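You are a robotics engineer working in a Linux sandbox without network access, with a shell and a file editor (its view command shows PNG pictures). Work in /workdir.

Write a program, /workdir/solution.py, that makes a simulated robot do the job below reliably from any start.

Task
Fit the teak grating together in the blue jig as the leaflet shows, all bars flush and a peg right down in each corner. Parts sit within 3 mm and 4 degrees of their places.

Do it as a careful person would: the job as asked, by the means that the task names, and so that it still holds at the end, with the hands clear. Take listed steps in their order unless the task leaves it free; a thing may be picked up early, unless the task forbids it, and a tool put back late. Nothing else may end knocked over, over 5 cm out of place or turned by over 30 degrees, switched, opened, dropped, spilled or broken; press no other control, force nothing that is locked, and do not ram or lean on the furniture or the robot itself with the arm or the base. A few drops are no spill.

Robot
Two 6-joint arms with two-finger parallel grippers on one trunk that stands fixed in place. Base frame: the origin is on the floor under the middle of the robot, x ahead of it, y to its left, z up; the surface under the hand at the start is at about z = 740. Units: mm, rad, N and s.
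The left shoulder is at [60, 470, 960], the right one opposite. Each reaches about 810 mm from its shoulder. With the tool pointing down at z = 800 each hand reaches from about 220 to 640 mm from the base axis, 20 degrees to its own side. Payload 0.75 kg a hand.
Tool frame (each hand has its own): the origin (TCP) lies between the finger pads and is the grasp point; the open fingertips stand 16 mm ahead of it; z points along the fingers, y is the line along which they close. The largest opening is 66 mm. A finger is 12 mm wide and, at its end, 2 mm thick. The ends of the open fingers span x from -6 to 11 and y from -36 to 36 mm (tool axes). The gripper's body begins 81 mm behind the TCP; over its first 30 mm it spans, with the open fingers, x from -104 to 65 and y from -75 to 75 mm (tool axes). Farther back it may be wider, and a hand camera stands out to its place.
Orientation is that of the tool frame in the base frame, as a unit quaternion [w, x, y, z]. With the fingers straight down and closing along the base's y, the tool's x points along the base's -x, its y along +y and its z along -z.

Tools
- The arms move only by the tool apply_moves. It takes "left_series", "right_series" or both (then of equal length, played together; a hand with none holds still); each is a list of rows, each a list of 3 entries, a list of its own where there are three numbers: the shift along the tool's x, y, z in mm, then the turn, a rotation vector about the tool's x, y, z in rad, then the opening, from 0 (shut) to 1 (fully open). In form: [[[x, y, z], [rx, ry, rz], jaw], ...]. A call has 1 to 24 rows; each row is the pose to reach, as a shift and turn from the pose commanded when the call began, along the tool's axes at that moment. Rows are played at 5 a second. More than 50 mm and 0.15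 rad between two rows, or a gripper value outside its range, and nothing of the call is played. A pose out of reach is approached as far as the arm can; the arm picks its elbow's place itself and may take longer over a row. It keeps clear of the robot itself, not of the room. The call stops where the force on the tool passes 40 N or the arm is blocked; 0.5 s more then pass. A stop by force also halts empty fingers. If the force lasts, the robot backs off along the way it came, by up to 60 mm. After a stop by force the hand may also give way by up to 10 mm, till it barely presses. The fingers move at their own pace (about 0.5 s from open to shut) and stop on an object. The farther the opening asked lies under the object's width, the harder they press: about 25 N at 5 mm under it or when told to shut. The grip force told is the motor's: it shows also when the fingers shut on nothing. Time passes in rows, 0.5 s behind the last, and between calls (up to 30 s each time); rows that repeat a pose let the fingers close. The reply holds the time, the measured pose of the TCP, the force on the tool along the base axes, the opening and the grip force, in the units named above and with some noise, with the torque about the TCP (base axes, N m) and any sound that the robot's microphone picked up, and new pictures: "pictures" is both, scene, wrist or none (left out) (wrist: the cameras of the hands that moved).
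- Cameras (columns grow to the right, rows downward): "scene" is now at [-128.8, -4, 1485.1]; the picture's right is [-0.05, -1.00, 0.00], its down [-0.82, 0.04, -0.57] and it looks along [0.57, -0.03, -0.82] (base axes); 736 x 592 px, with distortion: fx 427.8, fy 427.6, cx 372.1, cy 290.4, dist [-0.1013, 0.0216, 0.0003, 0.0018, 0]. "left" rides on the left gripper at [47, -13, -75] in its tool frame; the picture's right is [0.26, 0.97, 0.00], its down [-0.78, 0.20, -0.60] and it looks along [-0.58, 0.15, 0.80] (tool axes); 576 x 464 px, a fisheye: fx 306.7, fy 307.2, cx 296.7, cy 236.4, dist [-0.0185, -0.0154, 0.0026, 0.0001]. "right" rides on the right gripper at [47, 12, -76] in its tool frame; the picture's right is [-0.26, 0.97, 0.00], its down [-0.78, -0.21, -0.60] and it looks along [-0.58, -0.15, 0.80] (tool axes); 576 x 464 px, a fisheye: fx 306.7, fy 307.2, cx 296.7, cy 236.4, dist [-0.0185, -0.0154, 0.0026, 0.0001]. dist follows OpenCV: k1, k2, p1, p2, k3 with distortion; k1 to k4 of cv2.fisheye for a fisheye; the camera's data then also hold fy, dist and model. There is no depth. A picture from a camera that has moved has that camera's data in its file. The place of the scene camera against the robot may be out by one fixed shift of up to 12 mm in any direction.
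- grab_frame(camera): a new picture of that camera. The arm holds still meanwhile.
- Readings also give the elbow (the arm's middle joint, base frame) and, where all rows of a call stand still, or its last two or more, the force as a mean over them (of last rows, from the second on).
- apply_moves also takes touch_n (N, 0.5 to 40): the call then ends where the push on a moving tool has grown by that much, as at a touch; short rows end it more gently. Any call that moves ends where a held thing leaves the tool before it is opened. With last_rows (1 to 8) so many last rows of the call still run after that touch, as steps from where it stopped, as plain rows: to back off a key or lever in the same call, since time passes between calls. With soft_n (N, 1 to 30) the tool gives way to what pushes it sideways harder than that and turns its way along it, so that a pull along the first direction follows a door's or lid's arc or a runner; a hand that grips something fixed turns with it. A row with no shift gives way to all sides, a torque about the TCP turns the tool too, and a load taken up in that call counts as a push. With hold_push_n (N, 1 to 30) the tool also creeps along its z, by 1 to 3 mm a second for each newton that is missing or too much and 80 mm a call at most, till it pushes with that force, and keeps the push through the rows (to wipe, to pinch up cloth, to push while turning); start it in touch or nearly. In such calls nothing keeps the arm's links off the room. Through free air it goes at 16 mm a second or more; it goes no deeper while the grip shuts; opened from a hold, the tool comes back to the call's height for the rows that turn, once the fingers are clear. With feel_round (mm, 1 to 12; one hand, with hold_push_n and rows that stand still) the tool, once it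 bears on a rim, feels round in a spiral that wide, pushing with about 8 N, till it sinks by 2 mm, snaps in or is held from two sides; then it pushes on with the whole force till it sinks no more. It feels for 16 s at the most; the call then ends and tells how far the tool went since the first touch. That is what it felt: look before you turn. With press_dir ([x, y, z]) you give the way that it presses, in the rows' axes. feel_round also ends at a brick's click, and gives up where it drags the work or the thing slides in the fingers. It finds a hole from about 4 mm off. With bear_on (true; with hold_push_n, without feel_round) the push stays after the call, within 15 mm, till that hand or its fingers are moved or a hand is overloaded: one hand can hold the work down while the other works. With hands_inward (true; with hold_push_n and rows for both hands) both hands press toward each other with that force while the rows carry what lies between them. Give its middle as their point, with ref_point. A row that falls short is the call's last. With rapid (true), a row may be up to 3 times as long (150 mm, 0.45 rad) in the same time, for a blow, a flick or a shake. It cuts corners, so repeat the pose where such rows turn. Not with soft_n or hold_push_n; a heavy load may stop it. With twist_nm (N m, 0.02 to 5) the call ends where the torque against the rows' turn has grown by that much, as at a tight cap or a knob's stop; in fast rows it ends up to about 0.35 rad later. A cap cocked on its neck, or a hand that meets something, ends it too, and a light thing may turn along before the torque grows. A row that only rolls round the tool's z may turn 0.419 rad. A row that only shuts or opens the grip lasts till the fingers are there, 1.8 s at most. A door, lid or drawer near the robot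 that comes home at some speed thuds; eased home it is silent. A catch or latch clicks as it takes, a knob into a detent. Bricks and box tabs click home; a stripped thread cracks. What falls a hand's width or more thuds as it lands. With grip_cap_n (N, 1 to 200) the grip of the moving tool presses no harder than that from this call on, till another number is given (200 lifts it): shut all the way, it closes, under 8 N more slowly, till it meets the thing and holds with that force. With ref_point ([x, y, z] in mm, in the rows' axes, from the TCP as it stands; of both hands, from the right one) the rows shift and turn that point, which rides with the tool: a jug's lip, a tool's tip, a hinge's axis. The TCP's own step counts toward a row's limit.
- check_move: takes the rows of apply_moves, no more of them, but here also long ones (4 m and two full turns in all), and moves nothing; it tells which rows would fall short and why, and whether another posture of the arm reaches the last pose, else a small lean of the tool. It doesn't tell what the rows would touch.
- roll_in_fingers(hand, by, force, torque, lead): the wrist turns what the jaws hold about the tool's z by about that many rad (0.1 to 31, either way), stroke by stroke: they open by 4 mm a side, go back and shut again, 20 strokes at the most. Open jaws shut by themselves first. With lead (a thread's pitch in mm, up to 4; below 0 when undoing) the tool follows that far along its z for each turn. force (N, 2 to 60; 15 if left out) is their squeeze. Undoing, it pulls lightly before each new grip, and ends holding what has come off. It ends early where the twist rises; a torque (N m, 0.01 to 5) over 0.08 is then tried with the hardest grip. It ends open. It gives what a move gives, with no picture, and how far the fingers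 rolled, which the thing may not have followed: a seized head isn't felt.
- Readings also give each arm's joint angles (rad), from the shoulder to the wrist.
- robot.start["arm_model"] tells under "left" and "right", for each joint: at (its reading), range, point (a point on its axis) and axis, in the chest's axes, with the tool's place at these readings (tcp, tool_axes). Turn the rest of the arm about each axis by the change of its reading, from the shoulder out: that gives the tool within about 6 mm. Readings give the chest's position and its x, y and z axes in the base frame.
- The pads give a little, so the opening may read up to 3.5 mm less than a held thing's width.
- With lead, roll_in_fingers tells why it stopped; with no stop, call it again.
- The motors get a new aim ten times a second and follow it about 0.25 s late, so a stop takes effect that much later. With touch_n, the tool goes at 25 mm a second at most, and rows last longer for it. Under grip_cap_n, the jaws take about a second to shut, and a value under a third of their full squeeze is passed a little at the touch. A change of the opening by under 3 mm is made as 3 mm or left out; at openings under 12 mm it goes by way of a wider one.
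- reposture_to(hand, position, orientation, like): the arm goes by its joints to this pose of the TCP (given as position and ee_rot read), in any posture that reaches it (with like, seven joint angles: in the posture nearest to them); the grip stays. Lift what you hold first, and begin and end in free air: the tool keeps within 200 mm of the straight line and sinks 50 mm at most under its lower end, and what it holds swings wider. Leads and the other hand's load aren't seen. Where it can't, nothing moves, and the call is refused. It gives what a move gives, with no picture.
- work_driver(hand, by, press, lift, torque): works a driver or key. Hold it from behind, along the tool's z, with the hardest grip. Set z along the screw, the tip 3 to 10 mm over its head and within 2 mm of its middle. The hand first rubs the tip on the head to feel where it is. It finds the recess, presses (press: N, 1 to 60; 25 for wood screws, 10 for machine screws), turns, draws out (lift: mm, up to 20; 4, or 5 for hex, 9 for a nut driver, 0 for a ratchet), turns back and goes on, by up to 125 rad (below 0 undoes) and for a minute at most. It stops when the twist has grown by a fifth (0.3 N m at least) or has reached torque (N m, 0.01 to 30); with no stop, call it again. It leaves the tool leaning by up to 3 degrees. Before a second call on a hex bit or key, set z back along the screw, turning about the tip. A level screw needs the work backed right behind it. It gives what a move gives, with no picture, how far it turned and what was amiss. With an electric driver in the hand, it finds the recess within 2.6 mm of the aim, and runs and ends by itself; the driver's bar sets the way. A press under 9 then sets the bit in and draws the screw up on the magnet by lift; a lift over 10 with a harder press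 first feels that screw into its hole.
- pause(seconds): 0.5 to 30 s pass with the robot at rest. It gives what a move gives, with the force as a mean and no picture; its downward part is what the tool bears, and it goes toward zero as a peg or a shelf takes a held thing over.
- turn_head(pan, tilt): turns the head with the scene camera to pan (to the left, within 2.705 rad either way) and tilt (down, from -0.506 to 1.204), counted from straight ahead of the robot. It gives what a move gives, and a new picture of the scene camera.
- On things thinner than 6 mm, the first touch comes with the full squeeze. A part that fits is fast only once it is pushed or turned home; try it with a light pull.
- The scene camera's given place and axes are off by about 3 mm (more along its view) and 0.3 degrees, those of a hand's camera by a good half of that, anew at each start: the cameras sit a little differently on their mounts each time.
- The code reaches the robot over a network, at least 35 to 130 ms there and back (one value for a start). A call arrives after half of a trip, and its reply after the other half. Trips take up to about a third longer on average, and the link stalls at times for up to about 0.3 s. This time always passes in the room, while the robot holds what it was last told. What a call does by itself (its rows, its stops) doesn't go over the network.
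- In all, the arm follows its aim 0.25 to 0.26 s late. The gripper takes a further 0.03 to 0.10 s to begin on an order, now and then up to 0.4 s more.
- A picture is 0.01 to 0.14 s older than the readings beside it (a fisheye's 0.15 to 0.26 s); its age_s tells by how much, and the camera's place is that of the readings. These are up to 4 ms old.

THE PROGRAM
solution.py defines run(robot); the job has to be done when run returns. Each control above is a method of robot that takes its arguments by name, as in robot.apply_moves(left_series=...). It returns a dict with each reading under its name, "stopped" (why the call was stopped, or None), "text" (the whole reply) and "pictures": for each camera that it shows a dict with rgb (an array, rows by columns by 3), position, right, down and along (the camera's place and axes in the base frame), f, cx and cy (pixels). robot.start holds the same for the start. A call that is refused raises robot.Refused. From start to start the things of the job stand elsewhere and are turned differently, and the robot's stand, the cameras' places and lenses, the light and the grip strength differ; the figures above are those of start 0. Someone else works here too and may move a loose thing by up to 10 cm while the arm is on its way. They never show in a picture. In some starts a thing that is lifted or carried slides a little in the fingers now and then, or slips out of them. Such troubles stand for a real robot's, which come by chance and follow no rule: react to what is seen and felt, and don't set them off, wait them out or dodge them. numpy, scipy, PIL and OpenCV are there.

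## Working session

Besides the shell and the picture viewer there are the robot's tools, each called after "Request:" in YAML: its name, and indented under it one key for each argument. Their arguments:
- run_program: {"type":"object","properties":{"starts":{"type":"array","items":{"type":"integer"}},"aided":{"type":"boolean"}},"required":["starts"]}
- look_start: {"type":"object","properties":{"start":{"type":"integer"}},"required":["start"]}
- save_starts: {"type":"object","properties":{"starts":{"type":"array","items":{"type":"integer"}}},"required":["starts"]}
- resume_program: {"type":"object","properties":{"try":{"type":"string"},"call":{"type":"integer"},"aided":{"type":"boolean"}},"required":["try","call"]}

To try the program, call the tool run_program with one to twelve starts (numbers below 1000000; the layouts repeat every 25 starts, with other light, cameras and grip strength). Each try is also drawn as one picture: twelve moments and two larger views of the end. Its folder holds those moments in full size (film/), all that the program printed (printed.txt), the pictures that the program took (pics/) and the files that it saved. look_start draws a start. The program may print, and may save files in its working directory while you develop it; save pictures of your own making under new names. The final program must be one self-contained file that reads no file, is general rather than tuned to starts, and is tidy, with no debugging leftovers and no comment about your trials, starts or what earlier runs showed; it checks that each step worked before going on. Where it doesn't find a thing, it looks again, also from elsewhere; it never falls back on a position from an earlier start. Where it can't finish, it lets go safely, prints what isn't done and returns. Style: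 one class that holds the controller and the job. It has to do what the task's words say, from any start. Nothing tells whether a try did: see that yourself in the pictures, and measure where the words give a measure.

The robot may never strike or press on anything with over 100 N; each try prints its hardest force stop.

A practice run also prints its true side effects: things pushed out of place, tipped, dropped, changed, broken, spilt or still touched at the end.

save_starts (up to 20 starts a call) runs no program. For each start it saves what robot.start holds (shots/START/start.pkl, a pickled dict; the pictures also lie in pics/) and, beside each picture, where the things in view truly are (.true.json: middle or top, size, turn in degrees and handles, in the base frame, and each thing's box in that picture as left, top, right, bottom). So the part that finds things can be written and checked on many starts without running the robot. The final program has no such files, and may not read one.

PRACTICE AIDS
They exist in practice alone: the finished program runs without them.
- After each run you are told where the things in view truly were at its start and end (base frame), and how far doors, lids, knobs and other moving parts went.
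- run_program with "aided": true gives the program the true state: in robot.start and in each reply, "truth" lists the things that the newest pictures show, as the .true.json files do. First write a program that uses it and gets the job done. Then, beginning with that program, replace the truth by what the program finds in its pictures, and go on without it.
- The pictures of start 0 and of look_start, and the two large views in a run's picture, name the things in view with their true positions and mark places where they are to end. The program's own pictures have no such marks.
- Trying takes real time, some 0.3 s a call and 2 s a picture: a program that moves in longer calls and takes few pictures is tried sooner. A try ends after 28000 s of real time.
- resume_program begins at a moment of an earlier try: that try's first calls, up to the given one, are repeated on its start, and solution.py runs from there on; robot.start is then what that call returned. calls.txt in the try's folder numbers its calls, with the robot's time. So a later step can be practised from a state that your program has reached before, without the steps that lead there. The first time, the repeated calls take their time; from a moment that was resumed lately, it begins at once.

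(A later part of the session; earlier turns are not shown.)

```bash
cd /workdir; sed -n 1,310p src/f_job.py
```

```text
    def overview(self):
        """The scene camera's picture with both arms out of the way."""
        for arm in self.arms:
            self.park(arm)
        return make_view(self.robot.grab_frame(camera="scene")["pictures"]["scene"])

    def survey(self):
        """Finds the jig and the bars from above, calibrates both arms and finds the pegs."""
        for arm in self.arms:
            arm.mount, _ = fit_mount(self.robot.start["pictures"][arm.name], arm.mount, arm.opening)
            self.reset_command(arm)
        for head in HEAD_POSES:
            if head:
                self.robot.turn_head(pan=head[0], tilt=head[1])
            view = self.overview()
            self.jig = find_jig(view)
            if self.jig:
                break
        else:
            raise RuntimeError("the jig is nowhere to be seen")
        self.leaflet = [find_leaflet(view, self.jig)]
        self.loose = find_bars([view], [kind for kind, _ in self.steps if kind != "peg"], [self.jig])
        views = []
        for arm in self.arms:
            for ahead, aside, yaw, pitch, height in SURVEY:
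                target = self.jig.pose[:3, 3] + [ahead, aside * arm.side, 0]
                pose = self.viewpoint(arm, target, yaw * arm.side, pitch, height)
                if pose is not None:
                    self.travel(arm, pose, picture=True)
                    views.append(self.sight_jig(arm))
            self.park(arm)
            if len(arm.sightings) < 3:
                raise RuntimeError(f"the {arm.name} hand's camera does not make out the jig")
        self.loose += find_pegs([view for view in views if view], self.scene())[:4]
        corners = np.concatenate([carry(item.pose, item.model.edges[:, 0]) for item in self.scene()])
        self.area = corners[:, :2].min(0), corners[:, :2].max(0)

    def measure_load(self, arm, view, reaches, sliding):
        """Finds how the part lies between the jaws, whose faces it must be flat against.

        Its slide shows only against a ground of another colour; else that is left as it was.
        """
        part, tool, results = arm.held, self.tool(arm), []
        frame = tool @ TIP @ turn(1, np.arctan2(-tool[2, 0], -tool[2, 2]))
        slides = SLIDES if sliding else (0,)
        for slide, pivot in [*product(slides, [0]), *product(slides[:1] + slides[3:5], PIVOTS)]:
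            part.pose = frame @ shift(x=slide) @ turn(1, pivot) @ inverse(frame) @ tool @ arm.grip
            spread = GRIP_SPREAD * (0.25 if arm.measured and not results and not sliding else 1)
            spread[0] = spread[0] if sliding else 0.1
            fit([view], self.scene(), [part], [freedom(part, spread, frame)],
                COARSE if pivot else MEDIUM if slide else reaches)
            results.append((agreement(part) - 0.015 * bool(slide) - 0.08 * bool(pivot),
                            part.pose, part.met, part.in_sight))
            good = len(results) >= len(slides) and max(result[0] for result in results) > 0.7
            if good or part.in_sight < 12 and len(results) == 1:
                break
        _, part.pose, part.met, part.in_sight = max(results, key=lambda result: result[0])
        moved = to_twist(inverse(TIP) @ inverse(tool) @ part.pose @ inverse(arm.nominal) @ TIP)
        arm.grip = TIP @ from_twist(np.clip(moved, -JAW_PLAY, JAW_PLAY)) @ inverse(TIP) @ arm.nominal
        arm.measured = agreement(part) > 0.7

    def look(self, arm, reaches=COARSE, sliding=False):
        """Updates the hand's pose, its load and the loose parts near it from one picture."""
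        view = self.hand_view(arm)
        if arm.held:
            self.measure_load(arm, view, reaches, sliding)
        near = [item for item in self.scene() if item is not arm.held and
                np.linalg.norm(item.pose[:3, 3] - view.pose[:3, 3])
                < 200 + np.linalg.norm(item.model.slabs[0, 0])]
        loose = [item for item in near if any(item is part for part in self.loose)]
        calibrated, best = self.camera_model(arm, arm.q)(arm.errors), None
        poses = [item.pose for item in loose]
        for start, steps in ((view.pose, reaches), (calibrated, COARSE), (calibrated, MEDIUM), (view.pose, FINE)):
            view.pose = start
            for item, pose in zip(loose, poses):
                item.pose = pose
            if arm.held:
                arm.held.pose = start @ inverse(arm.mount) @ arm.grip
            fit([view], self.scene(), near, [self.camera_freedom(arm, view)]
                + [resting(item, 6, 0.05) for item in loose], steps)
            share = sum(item.met for item in near) / (1 + sum(item.in_sight for item in near))
            if not best or share > best[0]:
                best = share, view.pose, [dict(vars(item)) for item in near]
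            if share > 0.7:
                break
        share, view.pose, states = best
        for item, state in zip(near, states):
            vars(item).update(state)
        for item, pose in zip(loose, poses):
            if agreement(item) < 0.45:
                item.pose = pose
        if share > 0.4:
            arm.correction = view.pose @ inverse(calibrated)
        view.pose = self.tool(arm) @ arm.mount
        if arm.held:
            arm.held.pose = self.tool(arm) @ arm.grip
        return view

    def look_round(self, arm, point, angles):
        """Pictures of a spot from several sides."""
        self.park(self.other(arm))
        arm.jaw, views = FULL_OPENING, []
        for angle in angles:
            pose = self.viewpoint(arm, np.r_[point[:2], TABLE], *angle)
            if pose is not None:
                self.travel(arm, pose, picture=True)
                views.append(self.look(arm))
        return views

    def search(self, kind, place):
        """Looks for missing parts of a kind: from above, then closely, ever farther from the last seen."""
        above, last_seen = self.overview(), self.last_seen.get(kind, shift(-170) @ self.jig.pose)
        spots = [last_seen[:2, 3]]
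        for part in [part for part in self.loose if part.kind != "peg" and part.pose[2, 3] < TABLE + 16]:
            if agreement(refine([above], self.scene(part), resting(thing(part.kind, part.pose), 6, 0.04),
                                (4, 3, 3))) < 0.3:
                self.forget(part)
        if kind != "peg":
            bars = find_bars([above], [kind] * self.missing(kind), self.scene())
            spots = [bar.pose[:2, 3] for bar in bars] + spots
        raster = product(*(np.linspace(low, high, int((high - low) / 170) + 2) for low, high in zip(*self.area)))
        for spot in spots + sorted(raster, key=lambda point: np.linalg.norm(point - spots[-1])):
            views = self.look_round(self.arms[int(spot[1] < 0)], spot, CLOSE_VIEWS)
            found = (find_bars(views, [kind] * self.missing(kind), self.scene()) if kind != "peg" else
                     [peg for peg in find_pegs(views, self.scene()) if peg.met > 24][:self.missing(kind)])
            likely = [last_seen] + [shift(z=z) @ place for z in (0, 6, 12)]
            guess = max((self.measure(thing(kind, pose), views) for pose in likely), key=agreement)
            if convincing(guess) and agreement(guess) > max(map(agreement, found), default=0):
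                found = [guess]
            if found:
                break
        self.loose += found
        self.last_seen.pop(kind, None)
        return found

    def measure(self, part, views):
        """Fits a part that rests about where it is thought to."""
        free = freedom(part, [2, 2, 4, 0.03, 0.03, 0.02], shift(*part.pose[:3, 3]))
        return refine(views, self.scene(part), free, MEDIUM)

    def forget(self, part):
        for parts in (self.loose, self.fitted):
            parts[:] = [other for other in parts if other is not part]

    def lose(self, part):
        """Marks the part as one that has to be looked for."""
        self.last_seen[part.kind] = part.pose
        self.forget(part)

    def to_do(self, kind):
        return [step for step, _ in self.open_steps()].count(kind)

    def missing(self, kind):
        """How many parts of the kind are neither fitted nor known to lie somewhere."""
        return self.to_do(kind) - [part.kind for part in self.loose].count(kind)

    # ------------------------------------------------------------------------ planning

    def strain(self, arm, pose, boxes, openings, leeway=0):
        """A cost for putting the tool there, and the opening that leaves the fingers most room.

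        The cost is infinite if the pose is out of reach or the hand would collide.
        """
        q = true_backward(arm.side, pose, arm.errors)
        if pose[2, 2] > -0.5 or slack(q) < 0:
            return np.inf, None
        reach = min(slack(q), slack(true_backward(arm.side, shift(z=40) @ pose, arm.errors)))
        fingers, opening = max((gaps(carry(pose, finger_points(opening)), boxes).min() + leeway, opening)
                               for opening in openings)
        if reach < 0 or fingers < 0.6 or (body := gaps(carry(pose, HAND_BODY), boxes).min() + leeway) < 6:
            return np.inf, None
        shortfalls = 1 - np.array([reach / 0.12, reach / 0.03, q[4] / 0.55, fingers / 4, body / 15])
        return np.maximum(shortfalls, 0) @ [4, 0 if leeway else 8, 10, 2.5, 3] + 0.3 * abs(q[5]), opening

    def approach(self, arm, hold, part, pose, leans=(0.0,), slant=0.72):
        """The easiest use of a grip on the part if it lay at that pose, or at one like it.

        slant is the steepest that the line between the jaws may be, before any lean is added.
        """
        likes = [like for like in likenesses(part.kind)
                 if abs((pose @ like @ hold.pose)[2, 1]) < (0.2 if part.kind == "peg" else slant)
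                 and (pose @ like @ hold.pose)[2, 2] < -0.5]
        boxes = likes and self.obstacles(part) + boxes_of([thing(part.kind, pose)])
        best = Record(cost=np.inf)
        for lean, like in product(leans, likes):
            if 16 * abs(lean) >= best.cost or abs(lean) * hold.width > 10.5:
                break
            tool = like @ leaning(hold, lean)
            cost, opening = self.strain(arm, pose @ tool, boxes, hold.openings, hold.leeway)
            if cost + 16 * abs(lean) < best.cost:
                best = Record(cost=cost + 16 * abs(lean), like=like, tool=tool, opening=opening)
        return best

    def clearings(self, part):
        """Level frames on the bare table: the roomiest for each arm, range and heading."""
        boxes, (low, high), planes = self.obstacles(part), self.area, []
        spine = np.linspace(-1, 1, 15)[:, None] * [part.model.half.max(), 0, 0]
        for arm, distance, yaw in product(self.arms, (370, 470, 570), np.arange(4) * np.pi / 4):
            options = [shift(*shoulder(arm.side)[:2], TABLE) @ turn(2, -arm.side * bearing) @ shift(distance)
                       @ turn(2, yaw) for bearing in np.arange(-0.2, 1.3, 0.03)]
            points = np.array([carry(option, spine) for option in options])
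            room = gaps(points.reshape(-1, 3) + [0, 0, 5], boxes, TABLE - 70).reshape(len(options), -1).min(1)
            room *= ((points[..., :2] > low) & (points[..., :2] < high)).all((1, 2))
            if room.max() > 30:
                planes.append(options[room.argmax()])
        return planes

    def resting_places(self, part):
        """Free places to set the part down for another grip or the other hand.

        Each is the pose in which it is let go and the pose in which it then lies.
        """
        kind, planes, rolled = part.kind, self.clearings(part), roll_of(part)
        if kind == "peg":
            spots = [self.jig.pose @ shift(x, 168, PLATE + PEG_LENGTH / 2) for x in (0, 50, -50)]
            spots += [plane @ shift(z=PEG_RADIUS) @ turn(1, np.pi / 2) for plane in planes]
            spots += [plane @ shift(z=PEG_LENGTH / 2) for plane in planes[::4]]
        else:
            planes += [plane for length, plane in self.vacated if length == part.model.half[0]]
            tops = ([shift(0, y, PLATE + 8) for y in (50, 0)] if kind.startswith("long") else
                    [shift(x, 81, PLATE + BAR_HEIGHT) for x in (0, 40, -40)])
            spots = [lying(kind, plane, roll) for roll in {0, rolled}
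                     for plane in [self.jig.pose @ top for top in tops] + planes]
        places = [(spot, spot) for spot in spots]
        for roll, plane, yaw in product(range(rolled), planes, (0, np.pi)):
            plane = plane @ turn(2, yaw)
            places.append((tipping(kind, plane, roll), lying(kind, plane, roll)))
        others = boxes_of(item for item in self.loose if item is not part)
        skin = cage(-part.model.half, part.model.half, 10)
        return [place for place in places if gaps(carry(place[1], skin), others, -np.inf).min() > 8]

    @staticmethod
    def present_hold(arm):
        """The grip as it has turned out; the part may be let go a little above where it is to rest."""
        return Record(**{**vars(arm.hold), "pose": inverse(arm.grip), "leeway": 3})

    def plan(self, part, place, arm=None):
        """The first leg of the cheapest way to the part's place, maybe by resting places.

        With an arm given, that leg uses the grip in which this arm now holds the part.
        """
        def taking_cost(option):
            return option[1].cost + self.approach(*option, part, part.pose, option[1].leans).cost

        def costs(pose, slant=0.72):
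            return np.array([self.approach(*option, part, pose, slant=slant).cost for option in holds])
        holds = list(product(self.arms, grips_for(part.kind, range(roll_of(part) + 1))))
        if arm:
            holds.append((arm, self.present_hold(arm)))
            taking = np.r_[np.full(len(holds) - 1, np.inf), 0]
        else:
            if part.kind != "peg" and not np.isfinite(min(map(taking_cost, holds))):
                holds += sorted(product(self.arms, odd_grips(part.kind)), key=taking_cost)[:12]
            taking = np.array([taking_cost(option) for option in holds])
        effort = np.array([hold.cost for _, hold in holds])
        places = [(shift(z=FREE_FALL * (part.kind == "peg")) @ place, place)]
        giving, onward = [costs(places[0][0])], [0.0]
        if 8 < (taking + giving[0]).min() and np.isfinite(taking.min()):
            places += self.resting_places(part)
            retaking = [costs(rest) for _, rest in places]
            sideways = np.array([abs(hold.pose[0, 1]) < 0.5 for _, hold in holds])
            giving += [again if release is rest else np.where(sideways, costs(release, 0.85), np.inf)
                       for (release, rest), again in zip(places[1:], retaking[1:])]
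            legs = np.array([(effort + again + giving).min(1) + 4 for again in retaking])
            onward = np.r_[0, legs[1:, 0]]
            for _ in range(2):
                onward = np.minimum(onward, (legs + onward).min(1))
        total = taking + np.array(giving) + np.array(onward)[:, None]
        goal, option = np.unravel_index(total.argmin(), total.shape)
        return Record(cost=total.min(), part=part, arm=holds[option][0], hold=holds[option][1],
                      release=places[goal][0], rest=places[goal][1], final=goal == 0)

    def plan_drag(self, part):
        """Arm, tool pose and step that best slide the part to a nearer and roomier spot.

        The pads are pressed on it; a hand pitched too far for that hooks over its far edge.
        """
        boxes, half, options = self.obstacles(part), part.model.half, []
        skin = carry(part.pose, cage(-half, half, 10))
        skin[:, 2] = np.maximum(skin[:, 2], skin[:, 2].min() + 4)
        top = part.pose[:3, 3] + [0, 0, abs(part.pose[2, :3]) @ np.where(half < 20, half, 0)]
        for bearing, length in product(np.arange(12) * np.pi / 6, (30, 60)):
            way = turn(2, heading(part.pose[:, half.argmax()]) + bearing)[:3, 0]
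            rooms = [gaps(skin + way * distance, boxes, -np.inf) for distance in np.linspace(0, length, 9)]
            squeeze = min(rooms[0].min(), 2) - min(np.min(rooms), 2)
            for arm, pitch in product(self.arms, (0.2, 0.6, 0.8, 0.95)):
                outward, hook = (top - shoulder(arm.side))[:2], pitch > 0.7
                if hook and (abs(np.sin(bearing)) < 0.9 or way[:2] @ unit(outward) > -0.8):
                    continue
                point = top - way * (half[1] + 7 if hook else half[1] / 2)
                pose = shift(*point) @ hand_down(heading(outward), pitch) @ inverse(TIP_CORNER)
                cost = sum(self.strain(arm, shift(*way * distance) @ pose, boxes, [0])[0] for distance in (0, length))
                cost += max(np.linalg.norm(outward + way[:2] * length) - 560, 0) / 4
                cost += 2 * pitch + squeeze - np.minimum(rooms[-1], 25).mean()
                cost += 20 * sum(np.linalg.norm(tried.pose[:3, 3] - pose[:3, 3]) < 25
                                 and unit(tried.step) @ way > 0.8 for tried in self.drags)
                options.append(Record(cost=cost, arm=arm, pose=pose, step=way * length))
        return min(options, key=lambda option: option.cost, default=Record(cost=np.inf))

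    # ------------------------------------------------------------------------ handling

    def set_jaw(self, arm, opening, **how):
        arm.jaw = opening
        self.play(arm, [arm.command], **how)

    def glide(self, arm, goal, **how):
        """Moves along a straight line."""
        start = self.tool(arm)
        twist = to_twist(inverse(start) @ goal)
```

```bash
cd /workdir; sed -n 310,601p src/f_job.py
```

```text
        twist = to_twist(inverse(start) @ goal)
        steps = int(np.linalg.norm(twist[:3]) / 14) + 1
        return self.follow(arm, [self.joints_for(arm, start @ from_twist(twist * (k + 1) / steps))
                                 for k in range(steps)], **how)

    def miss(self, arm, goal, points):
        """How far the points (tool frame) would miss sideways if the shoulder now lowered them."""
        wanted, q = carry(goal, points), arm.q.copy()
        lever = np.linalg.norm((wanted.mean(0) - shoulder(arm.side))[:2])
        for _ in range(3):
            error = carry(self.tool(arm, q), points) - wanted
            q[1] += error[:, 2].mean() / lever
        return np.linalg.norm(error * [1, 1, 0.3], axis=1).max()

    def aim(self, arm, goal, points, height, tolerance, tries):
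        """Sets the arm so that the shoulder alone will lower the tool by height to the goal."""
        target = self.joints_for(arm, goal)
        lever = np.linalg.norm((goal[:3, 3] - shoulder(arm.side))[:2])
        target[1] -= height / lever
        for _ in range(tries):
            above = (carry(self.tool(arm), points) - carry(goal, points))[:, 2].mean()
            if 1 < above < height + 4 and self.miss(arm, goal, points) < tolerance:
                return
            level = abs(arm.q[1] - target[1]) * lever < 0.55 * height
            self.follow(arm, [np.where([0, level, 0, 0, 0, 0], arm.q, target)], picture=True)

    def lower(self, arm, depth):
        """Lowers the tool by the shoulder alone."""
        lever = np.linalg.norm((self.tool(arm)[:3, 3] - shoulder(arm.side))[:2])
        command = arm.q + resting_lag(arm.q)
        command[1] = arm.q[1] + friction_lag(arm.q)[1, 1] + arm.lag[1, 1] + depth / lever
        self.play(arm, np.linspace(arm.command, command, 3)[1:])

    def push(self, arm, depth, **how):
        """Presses down; the soft arm turns a command slanted toward its shoulder into an upright force."""
        tool = self.tool(arm)
        inward = unit((shoulder(arm.side) - tool[:3, 3]) * [1, 1, 0])
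        self.glide(arm, shift(*depth * (0.4 * inward - [0, 0, 1])) @ tool, learn=False, **how)

    def take(self, plan):
        """Picks the part up and measures how it sits in the hand."""
        arm, part, hold = plan.arm, plan.part, plan.hold
        way, tips = self.approach(arm, hold, part, part.pose, hold.leans), TIP[None, :3, 3]
        arm.jaw = FULL_OPENING
        self.travel(arm, shift(z=50) @ part.pose @ way.tool, picture=True)
        self.look(arm)
        self.check_seen(part)
        arm.jaw = way.opening
        self.glide(arm, shift(z=20) @ part.pose @ way.tool, picture=True)
        self.look(arm, FINE)
        self.check_seen(part)
        goal = part.pose @ way.tool
        self.aim(arm, shift(z=9) @ goal, tips, 7, 1.5, 4)
        self.glide(arm, shift(z=1) @ goal)
        for _ in range(3):
            error = difference(self.tool(arm) @ TIP, goal @ TIP)
            if np.linalg.norm(error[:2]) < 2 and error[2] < 1.2:
                break
            self.follow(arm, [np.where([0, error[2] < 1.2, 0, 0, 0, 0], arm.q, self.joints_for(arm, goal))])
        self.set_jaw(arm, 0)
        if not -3.5 < arm.opening - hold.width < 7:
            raise RuntimeError("the fingers did not shut on it")
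        part.pose = part.pose @ way.like
        found = to_twist(inverse(TIP) @ inverse(self.tool(arm)) @ part.pose @ hold.pose @ TIP)
        arm.held, arm.hold, arm.origin, arm.nominal = part, hold, part.pose, inverse(hold.pose)
        arm.measured = False
        arm.grip = TIP @ from_twist(found * [1, 0, 1, 0, 1, 0]) @ inverse(TIP) @ arm.nominal
        self.glide(arm, shift(z=40) @ self.tool(arm), picture=True)
        self.look(arm, sliding=arm.origin[2, 3] < TABLE + 20)

    def drag(self, plan, part):
        """Slides a part along under the shut fingers."""
        arm, tips = plan.arm, TIP_CORNER[None, :3, 3]
        self.drags.append(plan)
        self.park(self.other(arm))
        arm.jaw, start = FULL_OPENING, part.pose[:3, 3]
        self.travel(arm, shift(z=35) @ plan.pose, picture=True)
        self.look(arm)
        self.check_seen(part)
        arm.jaw, pose = 0, shift(*part.pose[:3, 3] - start) @ plan.pose
        self.glide(arm, shift(z=12) @ pose)
        self.aim(arm, pose, tips, 7, 1.5, 4)
        self.lower(arm, (self.tool(arm) - pose)[2, 3] + DRAG_PRESS)
        self.follow(arm, [self.joints_for(arm, shift(*share * plan.step - [0, 0, DRAG_PRESS]) @ pose)
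                          for share in np.linspace(0, 1, 13)[1:]], learn=False)
        part.pose = shift(*plan.step) @ part.pose
        self.withdraw(arm)
        self.reset_command(arm)

    def check_seen(self, part):
        if part.in_sight > 15 and agreement(part) < 0.45:
            raise RuntimeError("it is not where it was")

    def seat(self, arm, place, depth, offset):
        """One attempt to lower the held part by depth into its place; how high it then stands."""
        part = arm.held

        def goal():
            return shift(*offset, depth) @ place @ inverse(arm.grip)

        def points():
            return carry(arm.grip, ends(part.kind))

        def heights():
            return (carry(self.tool(arm), points()) - carry(place, ends(part.kind)))[:, 2]
        self.aim(arm, shift(z=7) @ goal(), points(), 5, 2.0, 2)
        for _ in range(3):
            self.look(arm, MEDIUM)
            self.aim(arm, goal(), points(), 4.5, 1.0, 4)
            if self.miss(arm, goal(), points()) < 1.2:
                break
        self.note("aimed", arm, place)
        self.lower(arm, heights().mean() - depth + 3)
        self.note("lower", arm, place)
        if depth and heights().max() > depth - 3:
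            self.push(arm, 5 if part.kind == "peg" else 8, picture=True)
            self.note("push ", arm, place)
        if depth and heights().mean() < depth - 2:
            sideways = (self.tool(arm) @ arm.grip - place)[:2, 3] / 2
            self.glide(arm, shift(*sideways, 0 if part.kind == "peg" else -5) @ place @ inverse(arm.grip),
                       learn=False, picture=True)
            self.note("glide", arm, place)
        arm.measured = False
        self.look(arm, MEDIUM)
        self.note("down ", arm, place)
        self.reset_command(arm)
        return heights().max()

    def put(self, arm, release, rest, depth=0):
        """Steers the held part to where it is let go; its place guides it for the last depth."""
        part = arm.held
        for series in SEAT_OFFSETS if depth else SEAT_OFFSETS[:1]:
            way = self.approach(arm, self.present_hold(arm), part, release, slant=0.85)
            if not np.isfinite(way.cost):
                raise RuntimeError("it sits badly in the hand")
            if self.land(arm, release @ way.like, depth, series):
                break
        else:
            raise RuntimeError("it would not go down")
        arm.held, part.pose, tool = None, rest, self.tool(arm)
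        on_edge = abs(tool[2, 1]) > 0.5
        self.set_jaw(arm, min(arm.hold.openings) if on_edge else way.opening)
        if on_edge:  # the upper finger draws it over
            self.glide(arm, shift(*30 * unit(tool[:2, 1]) * -np.sign(tool[2, 1])) @ tool)
        self.withdraw(arm)

    def land(self, arm, place, depth, offsets):
        """Carries the held part to its place and tries to seat it with one offset after another."""
        outward, above = unit((place[:3, 3] - shoulder(arm.side))[:2]), shift(z=depth + HOVER) @ place
        over_teak = arm.held.kind != "peg" and place[2, 3] > TABLE + 20
        self.travel(arm, shift(*80 * over_teak * self.jig.pose[:3, 1]) @ above @ inverse(arm.grip), picture=True)
        self.look(arm, sliding=True)
        if over_teak:
            self.travel(arm, above @ inverse(arm.grip), picture=True)
            self.look(arm)
        for out, aside in offsets:
            height = self.seat(arm, place, depth, out * outward + aside * outward[::-1] * [-1, 1])
            if height < (depth - 4 if depth else 8):
                return True
            self.glide(arm, above @ inverse(arm.grip), picture=True)
        return False

    def withdraw(self, arm):
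        self.glide(arm, shift(z=20) @ self.tool(arm))
        arm.jaw = FULL_OPENING
        self.glide(arm, shift(z=25) @ self.tool(arm), picture=True)

    def let_go(self, arm):
        """Sets down what the hand still holds, if need be on whatever is below, and lifts the hand clear."""
        part = arm.held
        if part:
            try:
                spot = min([arm.origin] + [rest for release, rest in self.resting_places(part) if release is rest],
                           key=lambda rest: self.approach(arm, self.present_hold(arm), part, rest).cost)
                self.put(arm, spot, spot)
            except RuntimeError:
                if arm.held:
                    skin = carry(part.pose, cage(-part.model.half, part.model.half, 5))
                    room = (skin[:, 2] - surface(self.scene(part), skin[:, :2])).min()
                    arm.held = None
                    self.glide(arm, shift(z=-room) @ self.tool(arm))
            self.lose(part)
        if arm.jaw < FULL_OPENING:
            self.set_jaw(arm, min(max(arm.opening + 8, arm.jaw), FULL_OPENING))
            self.withdraw(arm)

    def note(self, *args):
        pass

    # ------------------------------------------------------------------------ the steps

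    def bring(self, plan, place):
        """Carries out one leg of a plan."""
        arm, part = plan.arm, plan.part
        self.park(self.other(arm))
        self.take(plan)
        if part.kind != "peg" and arm.origin[2, 3] < TABLE + 16:
            plane = shift(*arm.origin[:2, 3], TABLE) @ turn(2, heading(arm.origin[:2, 0]))
            self.vacated.append((part.model.half[0], plane))
        plan = self.plan(part, place, arm)
        if not np.isfinite(plan.cost):
            raise RuntimeError("it sits badly in the hand")
        guided = ENGAGEMENT[part.kind] - FREE_FALL * (part.kind == "peg")
        self.put(arm, plan.release, plan.rest, guided * plan.final)
        views = self.look_round(arm, plan.rest[:3, 3], CLOSE_VIEWS[:2])
        part.pose = plan.rest
        self.measure(part, views)
        self.note("left ", arm, plan.rest, part)
        if not convincing(part):
            raise RuntimeError("it does not lie as it was put")

    def inspect(self):
        """Looks the fitted parts over from both sides; those that have left their places are lost."""
        views = [view for arm in self.arms
                 for view in self.look_round(arm, self.jig.pose[:2, 3] + [0, 50 * arm.side], CLOSE_VIEWS[2:3])]
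        if views:
            fit(views, self.scene(), [self.jig] + self.fitted, [freedom(view, POSE_SPREAD) for view in views], FINE)
            for part in [part for part in self.fitted if part.met < 0.45 * part.in_sight - 15]:
                print(f"{part.kind}: it has left its place")
                self.lose(part)

    def install(self, kind, place):
        """Works toward a part of the kind in that place; False if there is no way to go on."""
        parts = [part for part in self.loose if part.kind == kind]
        if self.missing(kind) and (kind in self.last_seen or not parts):
            fitted, found = len(self.fitted), self.search(kind, place)
            parts = found or [part for part in self.loose if part.kind == kind]
            if not parts:
                print(f"{kind}: nowhere to be found")
                return False
            if found and self.fitted and distance_from(found[0], place) > TOLERANCE:
                self.inspect()
                if len(self.fitted) < fitted:
                    return True
        self.part = min(parts, key=lambda part: distance_from(part, place))
        for _ in range(MOST_LEGS):
            if distance_from(self.part, place) <= TOLERANCE:
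                self.forget(self.part)
                self.part.pose = place
                self.fitted.append(self.part)
                break
            plan = min((self.plan(part, place) for part in parts), key=lambda option: option.cost)
            self.part, parts = plan.part, [plan.part]
            if np.isfinite(plan.cost):
                self.bring(plan, place)
            elif np.isfinite((plan := self.plan_drag(self.part)).cost):
                self.drag(plan, self.part)
                raise RuntimeError("no grip could take it, so it was slid aside")
            else:
                print(f"{kind}: out of reach")
                return False
        return True

    def open_steps(self):
        return [(kind, place) for kind, place in self.steps if not any(part.pose is place for part in self.fitted)]

    def assemble(self):
        """Takes the first open step, afresh after any trouble; each finished stage is inspected."""
        inspected = set()
        for _ in range(len(self.steps) + MOST_TROUBLES):
            self.part = None
            try:
                for arm in self.arms:
                    self.let_go(arm)
                finished = {part.kind for part in self.fitted if not self.to_do(part.kind)}
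                if finished - inspected:
                    self.inspect()
                    inspected |= finished
                if not self.open_steps() or not self.install(*self.open_steps()[0]):
                    return
            except (RuntimeError, self.robot.Refused) as trouble:
                print(f"Part {len(self.fitted) + 1}: {trouble}")
                if self.part and not any(arm.held for arm in self.arms):
                    self.lose(self.part)

    def run(self):
        try:
            self.survey()
            self.steps = [(kind, self.jig.pose @ place) for kind, place in self.steps]
            self.assemble()
            for arm in self.arms:
                self.let_go(arm)
            for arm in self.arms:
                self.park(arm)
        except (RuntimeError, self.robot.Refused) as trouble:
            print(f"Stopped: {trouble}")
        undone = [kind for kind, _ in self.open_steps()]
        print("Not fitted: " + ", ".join(undone) if undone else "The grating is together.")


def run(robot):
    GratingJob(robot).run()
```

```bash
cd /workdir; cat devlib.py devrun.py devstress.py devtip.py lg.sh build.py ed.py
```

```text
import pickle
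np.set_printoptions(linewidth=200,suppress=True,precision=1)
LOG=open('log.txt','w')
def log(*a): print(*a,file=LOG,flush=True)
def tw(t): return np.r_[t[:3],np.degrees(t[3:])]
def overlay(view,scene,items,name=None):
    im=cv2.resize(view.rgb[...,::-1].astype(np.uint8),None,fx=1.5,fy=1.5,interpolation=cv2.INTER_CUBIC)
    for it in items:
        c=outline(view,scene,it,4)
        if c is None: continue
        seek_edges(c,3); off=((c.seen-c.pixel)*c.normal).sum(1)
        for u,o,k in zip(c.pixel,off,c.found):
            cv2.circle(im,tuple((((u+.5)*1.5-.5)*16).astype(int).tolist()),16,(0,255,0) if k and abs(o)<.8 else (0,255,255) if k else (0,0,255),-1,cv2.LINE_AA,4)
    im=cv2.rotate(im,cv2.ROTATE_180) if view.fisheye else im
    if name: cv2.putText(im,name,(5,20),0,.7,(0,255,255),2); cv2.imwrite(name+'.jpg',im)
    return im
MAXT=8
class Dev(GratingJob):
    n=0; stops=0; troubles=0; calls=0; phase=''; cur=None; ms=[]; nr=0; legs=0; seats=0; events=[]
    def read(s,reply):
        s.calls+=1; super().read(reply)
        if reply['stopped']:
            s.stops+='left the tool' not in reply['stopped']
            log('   !!STOP',reply['stopped'][:70],reply['time_s'],'call',s.calls-1)
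        if s.stops>5: raise SystemExit
    def look(s,arm,*a,**k):
        c0=s.tool(arm); g0=arm.held and arm.grip; v=super().look(arm,*a,**k); s.n+=1; name=f'l{s.n:03d}'
        overlay(v,s.scene(),[i for i in s.scene() if np.linalg.norm(i.pose[:3,3]-v.pose[:3,3])<380],name)
        p=s.cur.part if s.cur else None
        log('     ',name,f"t{s.reply['time_s']:.0f}",'cam',tw(difference(s.tool(arm),c0)),f'jig {s.jig.met}/{s.jig.in_sight}',p and f'part {p.met}/{p.in_sight}',tw(to_twist(inverse(TIP)@arm.grip@inverse(g0)@TIP)) if arm.held else '')
        return v
    def aim(s,arm,goal,points,height,tol,*a):
        s.ms=[]; super().aim(arm,goal,points,height,tol,*a); s.miss(arm,goal,points)
        log('      aim',tol,np.array(s.ms),'h',round((carry(s.tool(arm),points)-carry(goal,points))[:,2].mean(),1))
    def miss(s,*a):
        m=super().miss(*a); s.ms.append(m); return m
    def seat(s,*a):
        s.seats+=1; return super().seat(*a)
    def take(s,plan):
        s.legs+=1; s.cur=plan; h=inverse(plan.hold.face)@plan.hold.pose@TIP; w=s.approach(plan.arm,plan.hold,plan.part,plan.part.pose,plan.hold.leans)
        log('TAKE',len(s.fitted),plan.part.kind,plan.part.pose[:3,3],'roll',roll_of(plan.part),plan.arm.name,'final' if plan.final else 'STAGE' if plan.release is plan.rest else 'TIP','cost',round(plan.cost,1),'at',h[:3,3],'pitch',round(np.arctan2(h[0,2]+h[1,2],-h[2,2]),2),'w',plan.hold.width,'lean',round((plan.part.pose@w.tool)[2,1],2),'call',s.calls-1,f"t{s.reply['time_s']:.0f}")
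        super().take(plan); log('  took opening',plan.arm.opening,tw(to_twist(inverse(TIP)@plan.arm.grip@plan.hold.pose@TIP)))
    def bring(s,*a):
        try: super().bring(*a)
        except RuntimeError as e:
            log('TROUBLE',e,'at',s.cur.part.pose[:3,3],'call',s.calls-1); s.troubles+=1
            if s.troubles>MAXT: raise SystemExit
            raise
    def truth(s,kind,point):
        T=[t for t in s.reply.get('truth',[]) if kind.split()[-1] in t['name'] and np.linalg.norm(np.array(t['centre'][:2])-point[:2])<200 and not any(np.linalg.norm(f.pose[:3,3]-t['centre'])<16 for f in s.fitted)]
        return [(t['centre'],t['yaw'],t['tilt']) for t in T]
    def look_round(s,arm,point,angles):
        if len(angles)<=2: return super().look_round(arm,point,angles)
        s.nr+=1; s.sr+=1
        if s.sr>5: raise SystemExit
        V=super().look_round(arm,point,angles); log('ROUND',s.nr,np.array(point),s.truth(s.skind,np.array(point)))
        pickle.dump(dict(views=[{**vars(v),'rgb':v.rgb.astype(np.uint8),'clear':v.clear.astype(np.float16)} for v in V],known=[(i.kind,i.pose) for i in s.scene()],kind=s.skind),open(f'round{s.nr}.pkl','wb')); return V
    def search(s,kind,place):
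        s.skind=kind; s.sr=0; log('SEARCH',kind,s.last_seen.get(kind,np.eye(4))[:3,3],'missing',s.missing(kind)); F=super().search(kind,place)
        log('FOUND',[(p.pose[:3,3].round(),p.pose[2,:3].round(2),f'{p.met}/{p.in_sight}') for p in F]); return F
    def inspect(s):
        F=list(s.fitted); super().inspect(); log('INSPECT',' '.join(f'{p.met}/{p.in_sight}' for p in F))
    def drag(s,plan,part):
        s.cur=Record(part=part); log('DRAG',part.kind,part.pose[:3,3],plan.arm.name,plan.step,'pitch',round(np.arccos(-plan.pose[2,2]),2),'cost',round(plan.cost,1),'call',s.calls-1); super().drag(plan,part)
    def land(s,arm,place,depth,offsets):
        if offsets is not SEAT_OFFSETS[0]: log('SHOW')
        return super().land(arm,place,depth,offsets)
    def note(s,tag,a,place,part=None):
        pose=s.tool(a)@a.grip if a.held else part.pose; e=ends((a.held or part).kind); o=unit((place[:3,3]-shoulder(a.side))*[1,1,0]); B=np.array([o,[-o[1],o[0],0],[0,0,1]])
        log('   ',tag,((carry(pose,e)-carry(place,e))@B.T).ravel(),'F',(B@s.reply[a.name+'_force']).round(),*([f'{part.met}/{part.in_sight} dist {distance_from(part,place):.1f}'] if part else []))
def run(robot):
    J=Dev(robot)
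    try: J.run()
    except SystemExit: print('gave up')
    finally: print('legs',J.legs,'seats',J.seats,'troubles',J.troubles,'fitted',len(J.fitted))
MAXT=30
class Stress(Dev):
    hit=-1; mode=None; P=(0.25,0.15,0.15)
    def take(s,plan):
        super().take(plan); s.mode=None; arm=plan.arm
        if s.hit==len(s.fitted): return
        s.mode=s.rng.choice(['lift','way','place',''],p=[*s.P,1-sum(s.P)])
        if s.mode=='lift':
            part=arm.held; a0=s.rng.uniform(.6,.95)*s.rng.choice([-1,1])*(0.3 if part.kind=='peg' else 1)
            for a in (a0,-a0,a0*.7,-a0*.7,0):
                pose=shift(z=5)@part.pose@turn(0,a)@inverse(arm.grip)
                if np.isfinite(s.strain(arm,pose,s.obstacles(part),[66])[0]): break
            t=s.tool(arm); s.follow(arm,[s.joints_for(arm,t@from_twist(to_twist(inverse(t)@pose)*k/8)) for k in range(1,9)]); s.drop(arm,f'lift {a:.1f}')
    def drop(s,arm,why):
        s.hit=len(s.fitted); s.mode=None; log('DROP',why,arm.held.pose[:3,3]); arm.held=None
        s.set_jaw(arm,min(66,arm.opening+16)); s.set_jaw(arm,0); raise RuntimeError('dropped')
    def follow(s,arm,path,*a,**how):
        if arm.held and s.mode in('way','place') and len(path)>5:
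            n=len(path) if s.mode=='place' else max(1,int(len(path)*s.rng.uniform(.3,.95)))
            super().follow(arm,path[:n]); s.drop(arm,s.mode)
        return super().follow(arm,path,*a,**how)
def run(robot):
    J=Stress(robot); J.rng=np.random.default_rng(int(robot.start['pictures']['scene']['rgb'].sum())+SEED)
    try: J.run()
    except SystemExit: print('gave up')
    finally: print('legs',J.legs,'seats',J.seats,'troubles',J.troubles,'fitted',len(J.fitted))
SEED=0
class D2(Dev):
    def tip(s,arm,part,roll,variant):
        global TIPPING_LEAN
        TIPPING_LEAN,play,move=variant
        holds=[h for h in grips_for(part.kind,[roll_of(part)]) if h.width!=31.2]
        planes=s.clearings(part); best=None
        for h in holds:
            c=s.approach(arm,h,part,part.pose).cost+h.cost
            if not np.isfinite(c): continue
            for plane,yaw in product(planes,(0,np.pi)):
                plane=plane@turn(2,yaw); rel=tipping(part.kind,plane,roll)
                if roll==-1: pass
                d=c+s.approach(arm,h,part,rel,slant=0.85).cost+np.linalg.norm(plane[:2,3]-part.pose[:2,3])/200
                if not best or d<best[0]: best=d,h,rel,lying(part.kind,plane,roll)
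        d,h,rel,rest=best
        log('TARGET',rel[:3,3],s.joints_for(arm,rel@s.approach(arm,h,part,rel,slant=0.85).tool).round(2).tolist())
        s.take(Record(arm=arm,part=part,hold=h,final=False,release=rel,rest=rest,cost=d))
        way=s.approach(arm,s.present_hold(arm),part,rel,slant=0.87)
        s.land(arm,rel@way.like,0,[(0,0)])
        pics=[s.hand_view(arm).rgb]
        arm.held,part.pose,tool=None,rest,s.tool(arm)
        side=unit(tool[:2,1])*-np.sign(tool[2,1])
        arm.jaw=h.width+play; step,shut=move
        s.follow(arm,[s.joints_for(arm,shift(*d*side)@tool) for d in np.arange(1,int(45/step)+1)*step],picture=True,shut_rows=shut,learn=False); pics.append(s.hand_view(arm).rgb); t1=t2=s.tool(arm)
        s.withdraw(arm)
        s.nt+=1; cv2.imwrite(f'tip{s.nt}.jpg',np.hstack([cv2.rotate(p[...,::-1].astype(np.uint8),cv2.ROTATE_180)[60:,130:450] for p in pics]))
        views=s.look_round(arm,rest[:3,3],CLOSE_VIEWS[:2]); s.forget(part)
        new=fit_bar(views,[part.kind],shift(*rest[:2,3])@turn(2,heading(rest[:2,0])),s.scene())
        if agreement(new)<0.75: new=find_bars(views,[part.kind],s.scene())[0]
        s.loose.append(new)
        print(s.nt,'to',roll,variant,'lean',round(tool[2,1],2),'pitch',round(np.arctan2(tool[2,0],-tool[2,2]),2),'moved',[np.r_[(t-tool)[:2,3]@side,(t-tool)[2,3]].round(1) for t in (t1,)],'-> roll',roll_of(new),'off',round((new.pose-rest)[:2,3]@side,1),round(agreement(new),2))
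        return new
def run(robot):
    J=D2(robot); J.nt=0; J.survey(); arm=J.arms[1]
    part=min([p for p in J.loose if p.kind==KIND],key=lambda p:abs(np.linalg.norm(p.pose[:2,3]-shoulder(-1)[:2])-480))
    for v in VARIANTS:
      try:
        if roll_of(part)==0: part=J.tip(arm,part,-1,(0.8,5,(9,3)))
        part=J.tip(arm,part,roll_of(part)-1,v)
      except (RuntimeError,AttributeError) as e:
        print('trouble',v,e); J.let_go(arm); J.lose(part); part=J.search(KIND,J.jig.pose)[0]
KIND='cross slat'
VARIANTS=[(0.785,5,(9,3)),(0.85,5,(9,3)),(0.85,3,(9,3)),(0.85,5,(14,3)),(0.85,3,(6,4)),(0.785,3,(9,3))]
grep -h "TAKE\|TROUBLE\|FOUND\|ROUND\|DROP\|INSPECT\|DRAG\|SHOW\|left \[\|left  \[\|STOP" runs/$1/log.txt | sed -e 's/array//g; s/  */ /g; s/\[ /[/g; s/\. / /g; s/\.,/,/g; s/\.\]/]/g; s/\.0\b//g; s/ F \[[^]]*\]//; s/long frame rail/LR/; s/short frame rail/SR/; s/long bearer/LB/; s/cross slat/CS/' | cut -c1-${2:-190}
import sys,glob
core=''.join(open(f).read() for f in sorted(glob.glob('src/[a-z]_*.py')))
open('core.py','w').write(core)
open('solution.py','w').write(core+''.join('\n\n'+open(f).read() for f in sys.argv[1:]))
def sub(path, old, new):
    s=open(path).read(); assert s.count(old)==1,(path,old,s.count(old)); open(path,'w').write(s.replace(old,new))
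def between(path, a, b, new):
    s=open(path).read(); assert s.count(a)==1,(a,s.count(a)); i=s.index(a); j=s.index(b,i); open(path,'w').write(s[:i]+new+s[j:])
A='src/a_geom.py'; B='src/b_parts.py'; C='src/c_vision.py'; F='src/f_job.py'; D='src/d_search.py'; G='src/d_zgrips.py'; E='src/e_arm.py'
```

```bash
cd /workdir; grep -l "not where it was" runs/*/log.txt runs/*/printed.txt 2>/dev/null | head -20; grep -h -B3 -A3 "not where it was" runs/02[5-9]*/log.txt | cut -c1-220 | head -60; ls runs | tail -30
```

```text
runs/022_start29/log.txt
runs/026_start25/log.txt
runs/026_start26/log.txt
runs/026_start34/log.txt
runs/028_start54/log.txt
runs/028_start55/log.txt
runs/029_start56/log.txt
runs/029_start57/log.txt
runs/029_start58/log.txt
runs/029_start60/log.txt
runs/016_start0/printed.txt
runs/016_start8/printed.txt
runs/019_start0/printed.txt
runs/022_start29/printed.txt
runs/026_start25/printed.txt
runs/026_start26/printed.txt
runs/026_start34/printed.txt
runs/028_start54/printed.txt
runs/028_start55/printed.txt
runs/029_start56/printed.txt
TAKE 6 cross slat [519.4  19.1 763.9] roll 0 left final cost 3.1 at [-47.5   0.    0.9] pitch 0.25 w 18.0 lean -0.0 call 379 t999
      l129 t1005 cam [ 1.6 -0.6  0.9  0.   0.2  0. ] jig 147/158 part 37/61 
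      l130 t1007 cam [-0.6 -0.1 -0.2  0.   0.1 -0. ] jig 164/170 part 33/87 
TROUBLE it is not where it was at [518.8  19.2 763.9] call 381
SEARCH cross slat [518.8  19.2] missing 1
      l131 t1024 cam [ 1.2 -0.2  0.6  0.   0.2 -0.1] jig 265/290 part 33/87 
      l132 t1031 cam [ 1.1 -0.7  1.2  0.1  0.1 -0.1] jig 333/375 part 33/87 
--
TAKE 6 cross slat [519.5  18.6 764.1] roll 0 left final cost 3.2 at [-47.5   0.    0.9] pitch 0.25 w 18.0 lean -0.03 call 454 t1219
      l161 t1225 cam [ 1.1 -0.  -0.2 -0.   0.1  0.1] jig 152/174 part 25/30 
      l162 t1227 cam [-0.2 -0.3  0.2 -0.2 -0.1 -0.1] jig 143/161 part 20/57 
TROUBLE it is not where it was at [519.1  17.3 764.1] call 456
SEARCH cross slat [519.1  17.3] missing 1
      l163 t1246 cam [ 1.1 -0.3  0.6 -0.   0.1 -0. ] jig 265/291 part 20/57 
      l164 t1252 cam [ 0.6 -0.7  0.6  0.1  0.2 -0.1] jig 336/379 part 20/57 
--
TAKE 6 cross slat [519.2  18.6 763.8] roll 0 left final cost 3.1 at [-47.5   0.    0.9] pitch 0.25 w 18.0 lean -0.01 call 466 t1261
      l167 t1267 cam [ 0.9 -0.3  0.  -0.   0.   0. ] jig 147/170 part 28/35 
      l168 t1269 cam [-0.1 -0.1  0.1 -0.1 -0.1 -0.1] jig 148/163 part 24/58 
TROUBLE it is not where it was at [518.8  17.3 763.8] call 468
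SEARCH cross slat [518.8  17.3] missing 1
      l169 t1287 cam [ 1.  -0.3  0.4  0.   0.1 -0. ] jig 261/293 part 24/58 
      l170 t1294 cam [ 0.7 -0.8  0.6  0.1  0.1 -0.1] jig 335/381 part 24/58 
--
TAKE 6 cross slat [517.7  19.  764.4] roll 0 left final cost 3.2 at [-47.5   0.    0.9] pitch 0.25 w 18.0 lean -0.05 call 478 t1303
      l173 t1318 cam [ 0.7 -0.2 -0.3 -0.   0.1  0. ] jig 160/181 part 42/47 
      l174 t1320 cam [ 0.1 -0.1  0.2 -0.1 -0.1 -0.1] jig 143/155 part 24/51 
TROUBLE it is not where it was at [518.5  17.1 764.4] call 480
SEARCH cross slat [518.5  17.1] missing 1
      l175 t1338 cam [ 1.  -0.3  0.6  0.   0.1 -0.1] jig 265/297 part 24/51 
      l176 t1345 cam [ 0.8 -0.7  0.3  0.1  0.1 -0.1] jig 337/379 part 24/51 
--
FOUND [(array([ 429., -455.,  756.]), array([ 68.,   0., -91.]), '312/519')]
TAKE 4 short frame rail [ 429.2 -455.2  756.2] roll 1 right TIP cost 7.3 at [-49.5   0.    0.6] pitch 0.05 w 20.0 lean -0.01 call 249 t724
      l086 t740 cam [ 0.3 -0.2  1.4 -0.1 -0.1 -0. ] jig 94/146 part 52/145 
TROUBLE it is not where it was at [ 429.2 -455.2  756.2] call 250
SEARCH short frame rail [ 429.2 -455.2] missing 2
      l087 t750 cam [-0.1 -0.1  0.2 -0.1 -0.   0. ] jig 94/146 part 52/145 
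      l088 t756 cam [ 0.3  0.2  0.9 -0.1 -0.  -0. ] jig 50/106 part 52/145 
--
FOUND [(array([ 588., -473.,  748.]), array([84.,  0., 14.]), '193/336')]
TAKE 4 short frame rail [ 588.3 -473.2  748.2] roll 0 right final cost 3.6 at [-47.5   0.    0.9] pitch 0.25 w 30.0 lean 0.25 call 295 t955
      l114 t974 cam [ 1.6  0.5  2.7 -0.1 -0.2  0. ] jig 50/69 part 125/275 
TROUBLE it is not where it was at [ 588.3 -473.2  748.2] call 297
SEARCH short frame rail [ 588.3 -473.2] missing 2
      l115 t985 cam [ 0.2  0.2  1.  -0.  -0.1  0. ] jig 50/69 part 125/275 
      l116 t991 cam [ 0.4  0.3  1.3 -0.1 -0.1  0. ] jig 0/0 part 125/275 
--
FOUND [(array([470.,   3., 772.]), array([91.,  7., 83.]), '102/136')]
TAKE 7 cross slat [470.4   3.  772.3] roll 1 right STAGE cost 11.3 at [-49.5  -0.    0.6] pitch 0.05 w 20.0 lean -0.13 call 397 t1142
      l145 t1149 cam [ 0.7  0.8  0.3 -0.   0.3 -0.1] jig 197/228 part 35/90 
TROUBLE it is not where it was at [470.4   3.  772.3] call 399
SEARCH cross slat [470.4   3. ] missing 1
      l146 t1163 cam [ 0.6  0.3  1.7 -0.1  0.3 -0.1] jig 262/283 part 35/90 
      l147 t1170 cam [ 1.  -0.   0.1 -0.1  0.3  0. ] jig 120/157 part 35/90 
--
TAKE 10 peg [304.5  23.3 745. ] roll 0 left final cost 5.5 at [0. 0. 6.] pitch 0.78 w 10.0 lean 0.0 call 659 t1935
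      l248 t1945 cam [-0.2 -0.2  0.2  0.   0.1  0.1] jig 174/174 part 34/35 
      l249 t1947 cam [-0.6  0.3  0.4 -0.2  0.1  0.3] jig 160/192 part 0/0 
TROUBLE it is not where it was at [304.2  23.4 745. ] call 662
022_start28
022_start29
022_start30
022_start31
022_start32
023_start2
023_start8
024_start8
025_start2
025_start4
026_start25
026_start26
026_start33
026_start34
027_start0
028_start50
028_start51
028_start52
028_start53
028_start54
028_start55
029_start55
029_start56
029_start57
029_start58
029_start59
029_start60
030_start58
031_start58
032_start60
```

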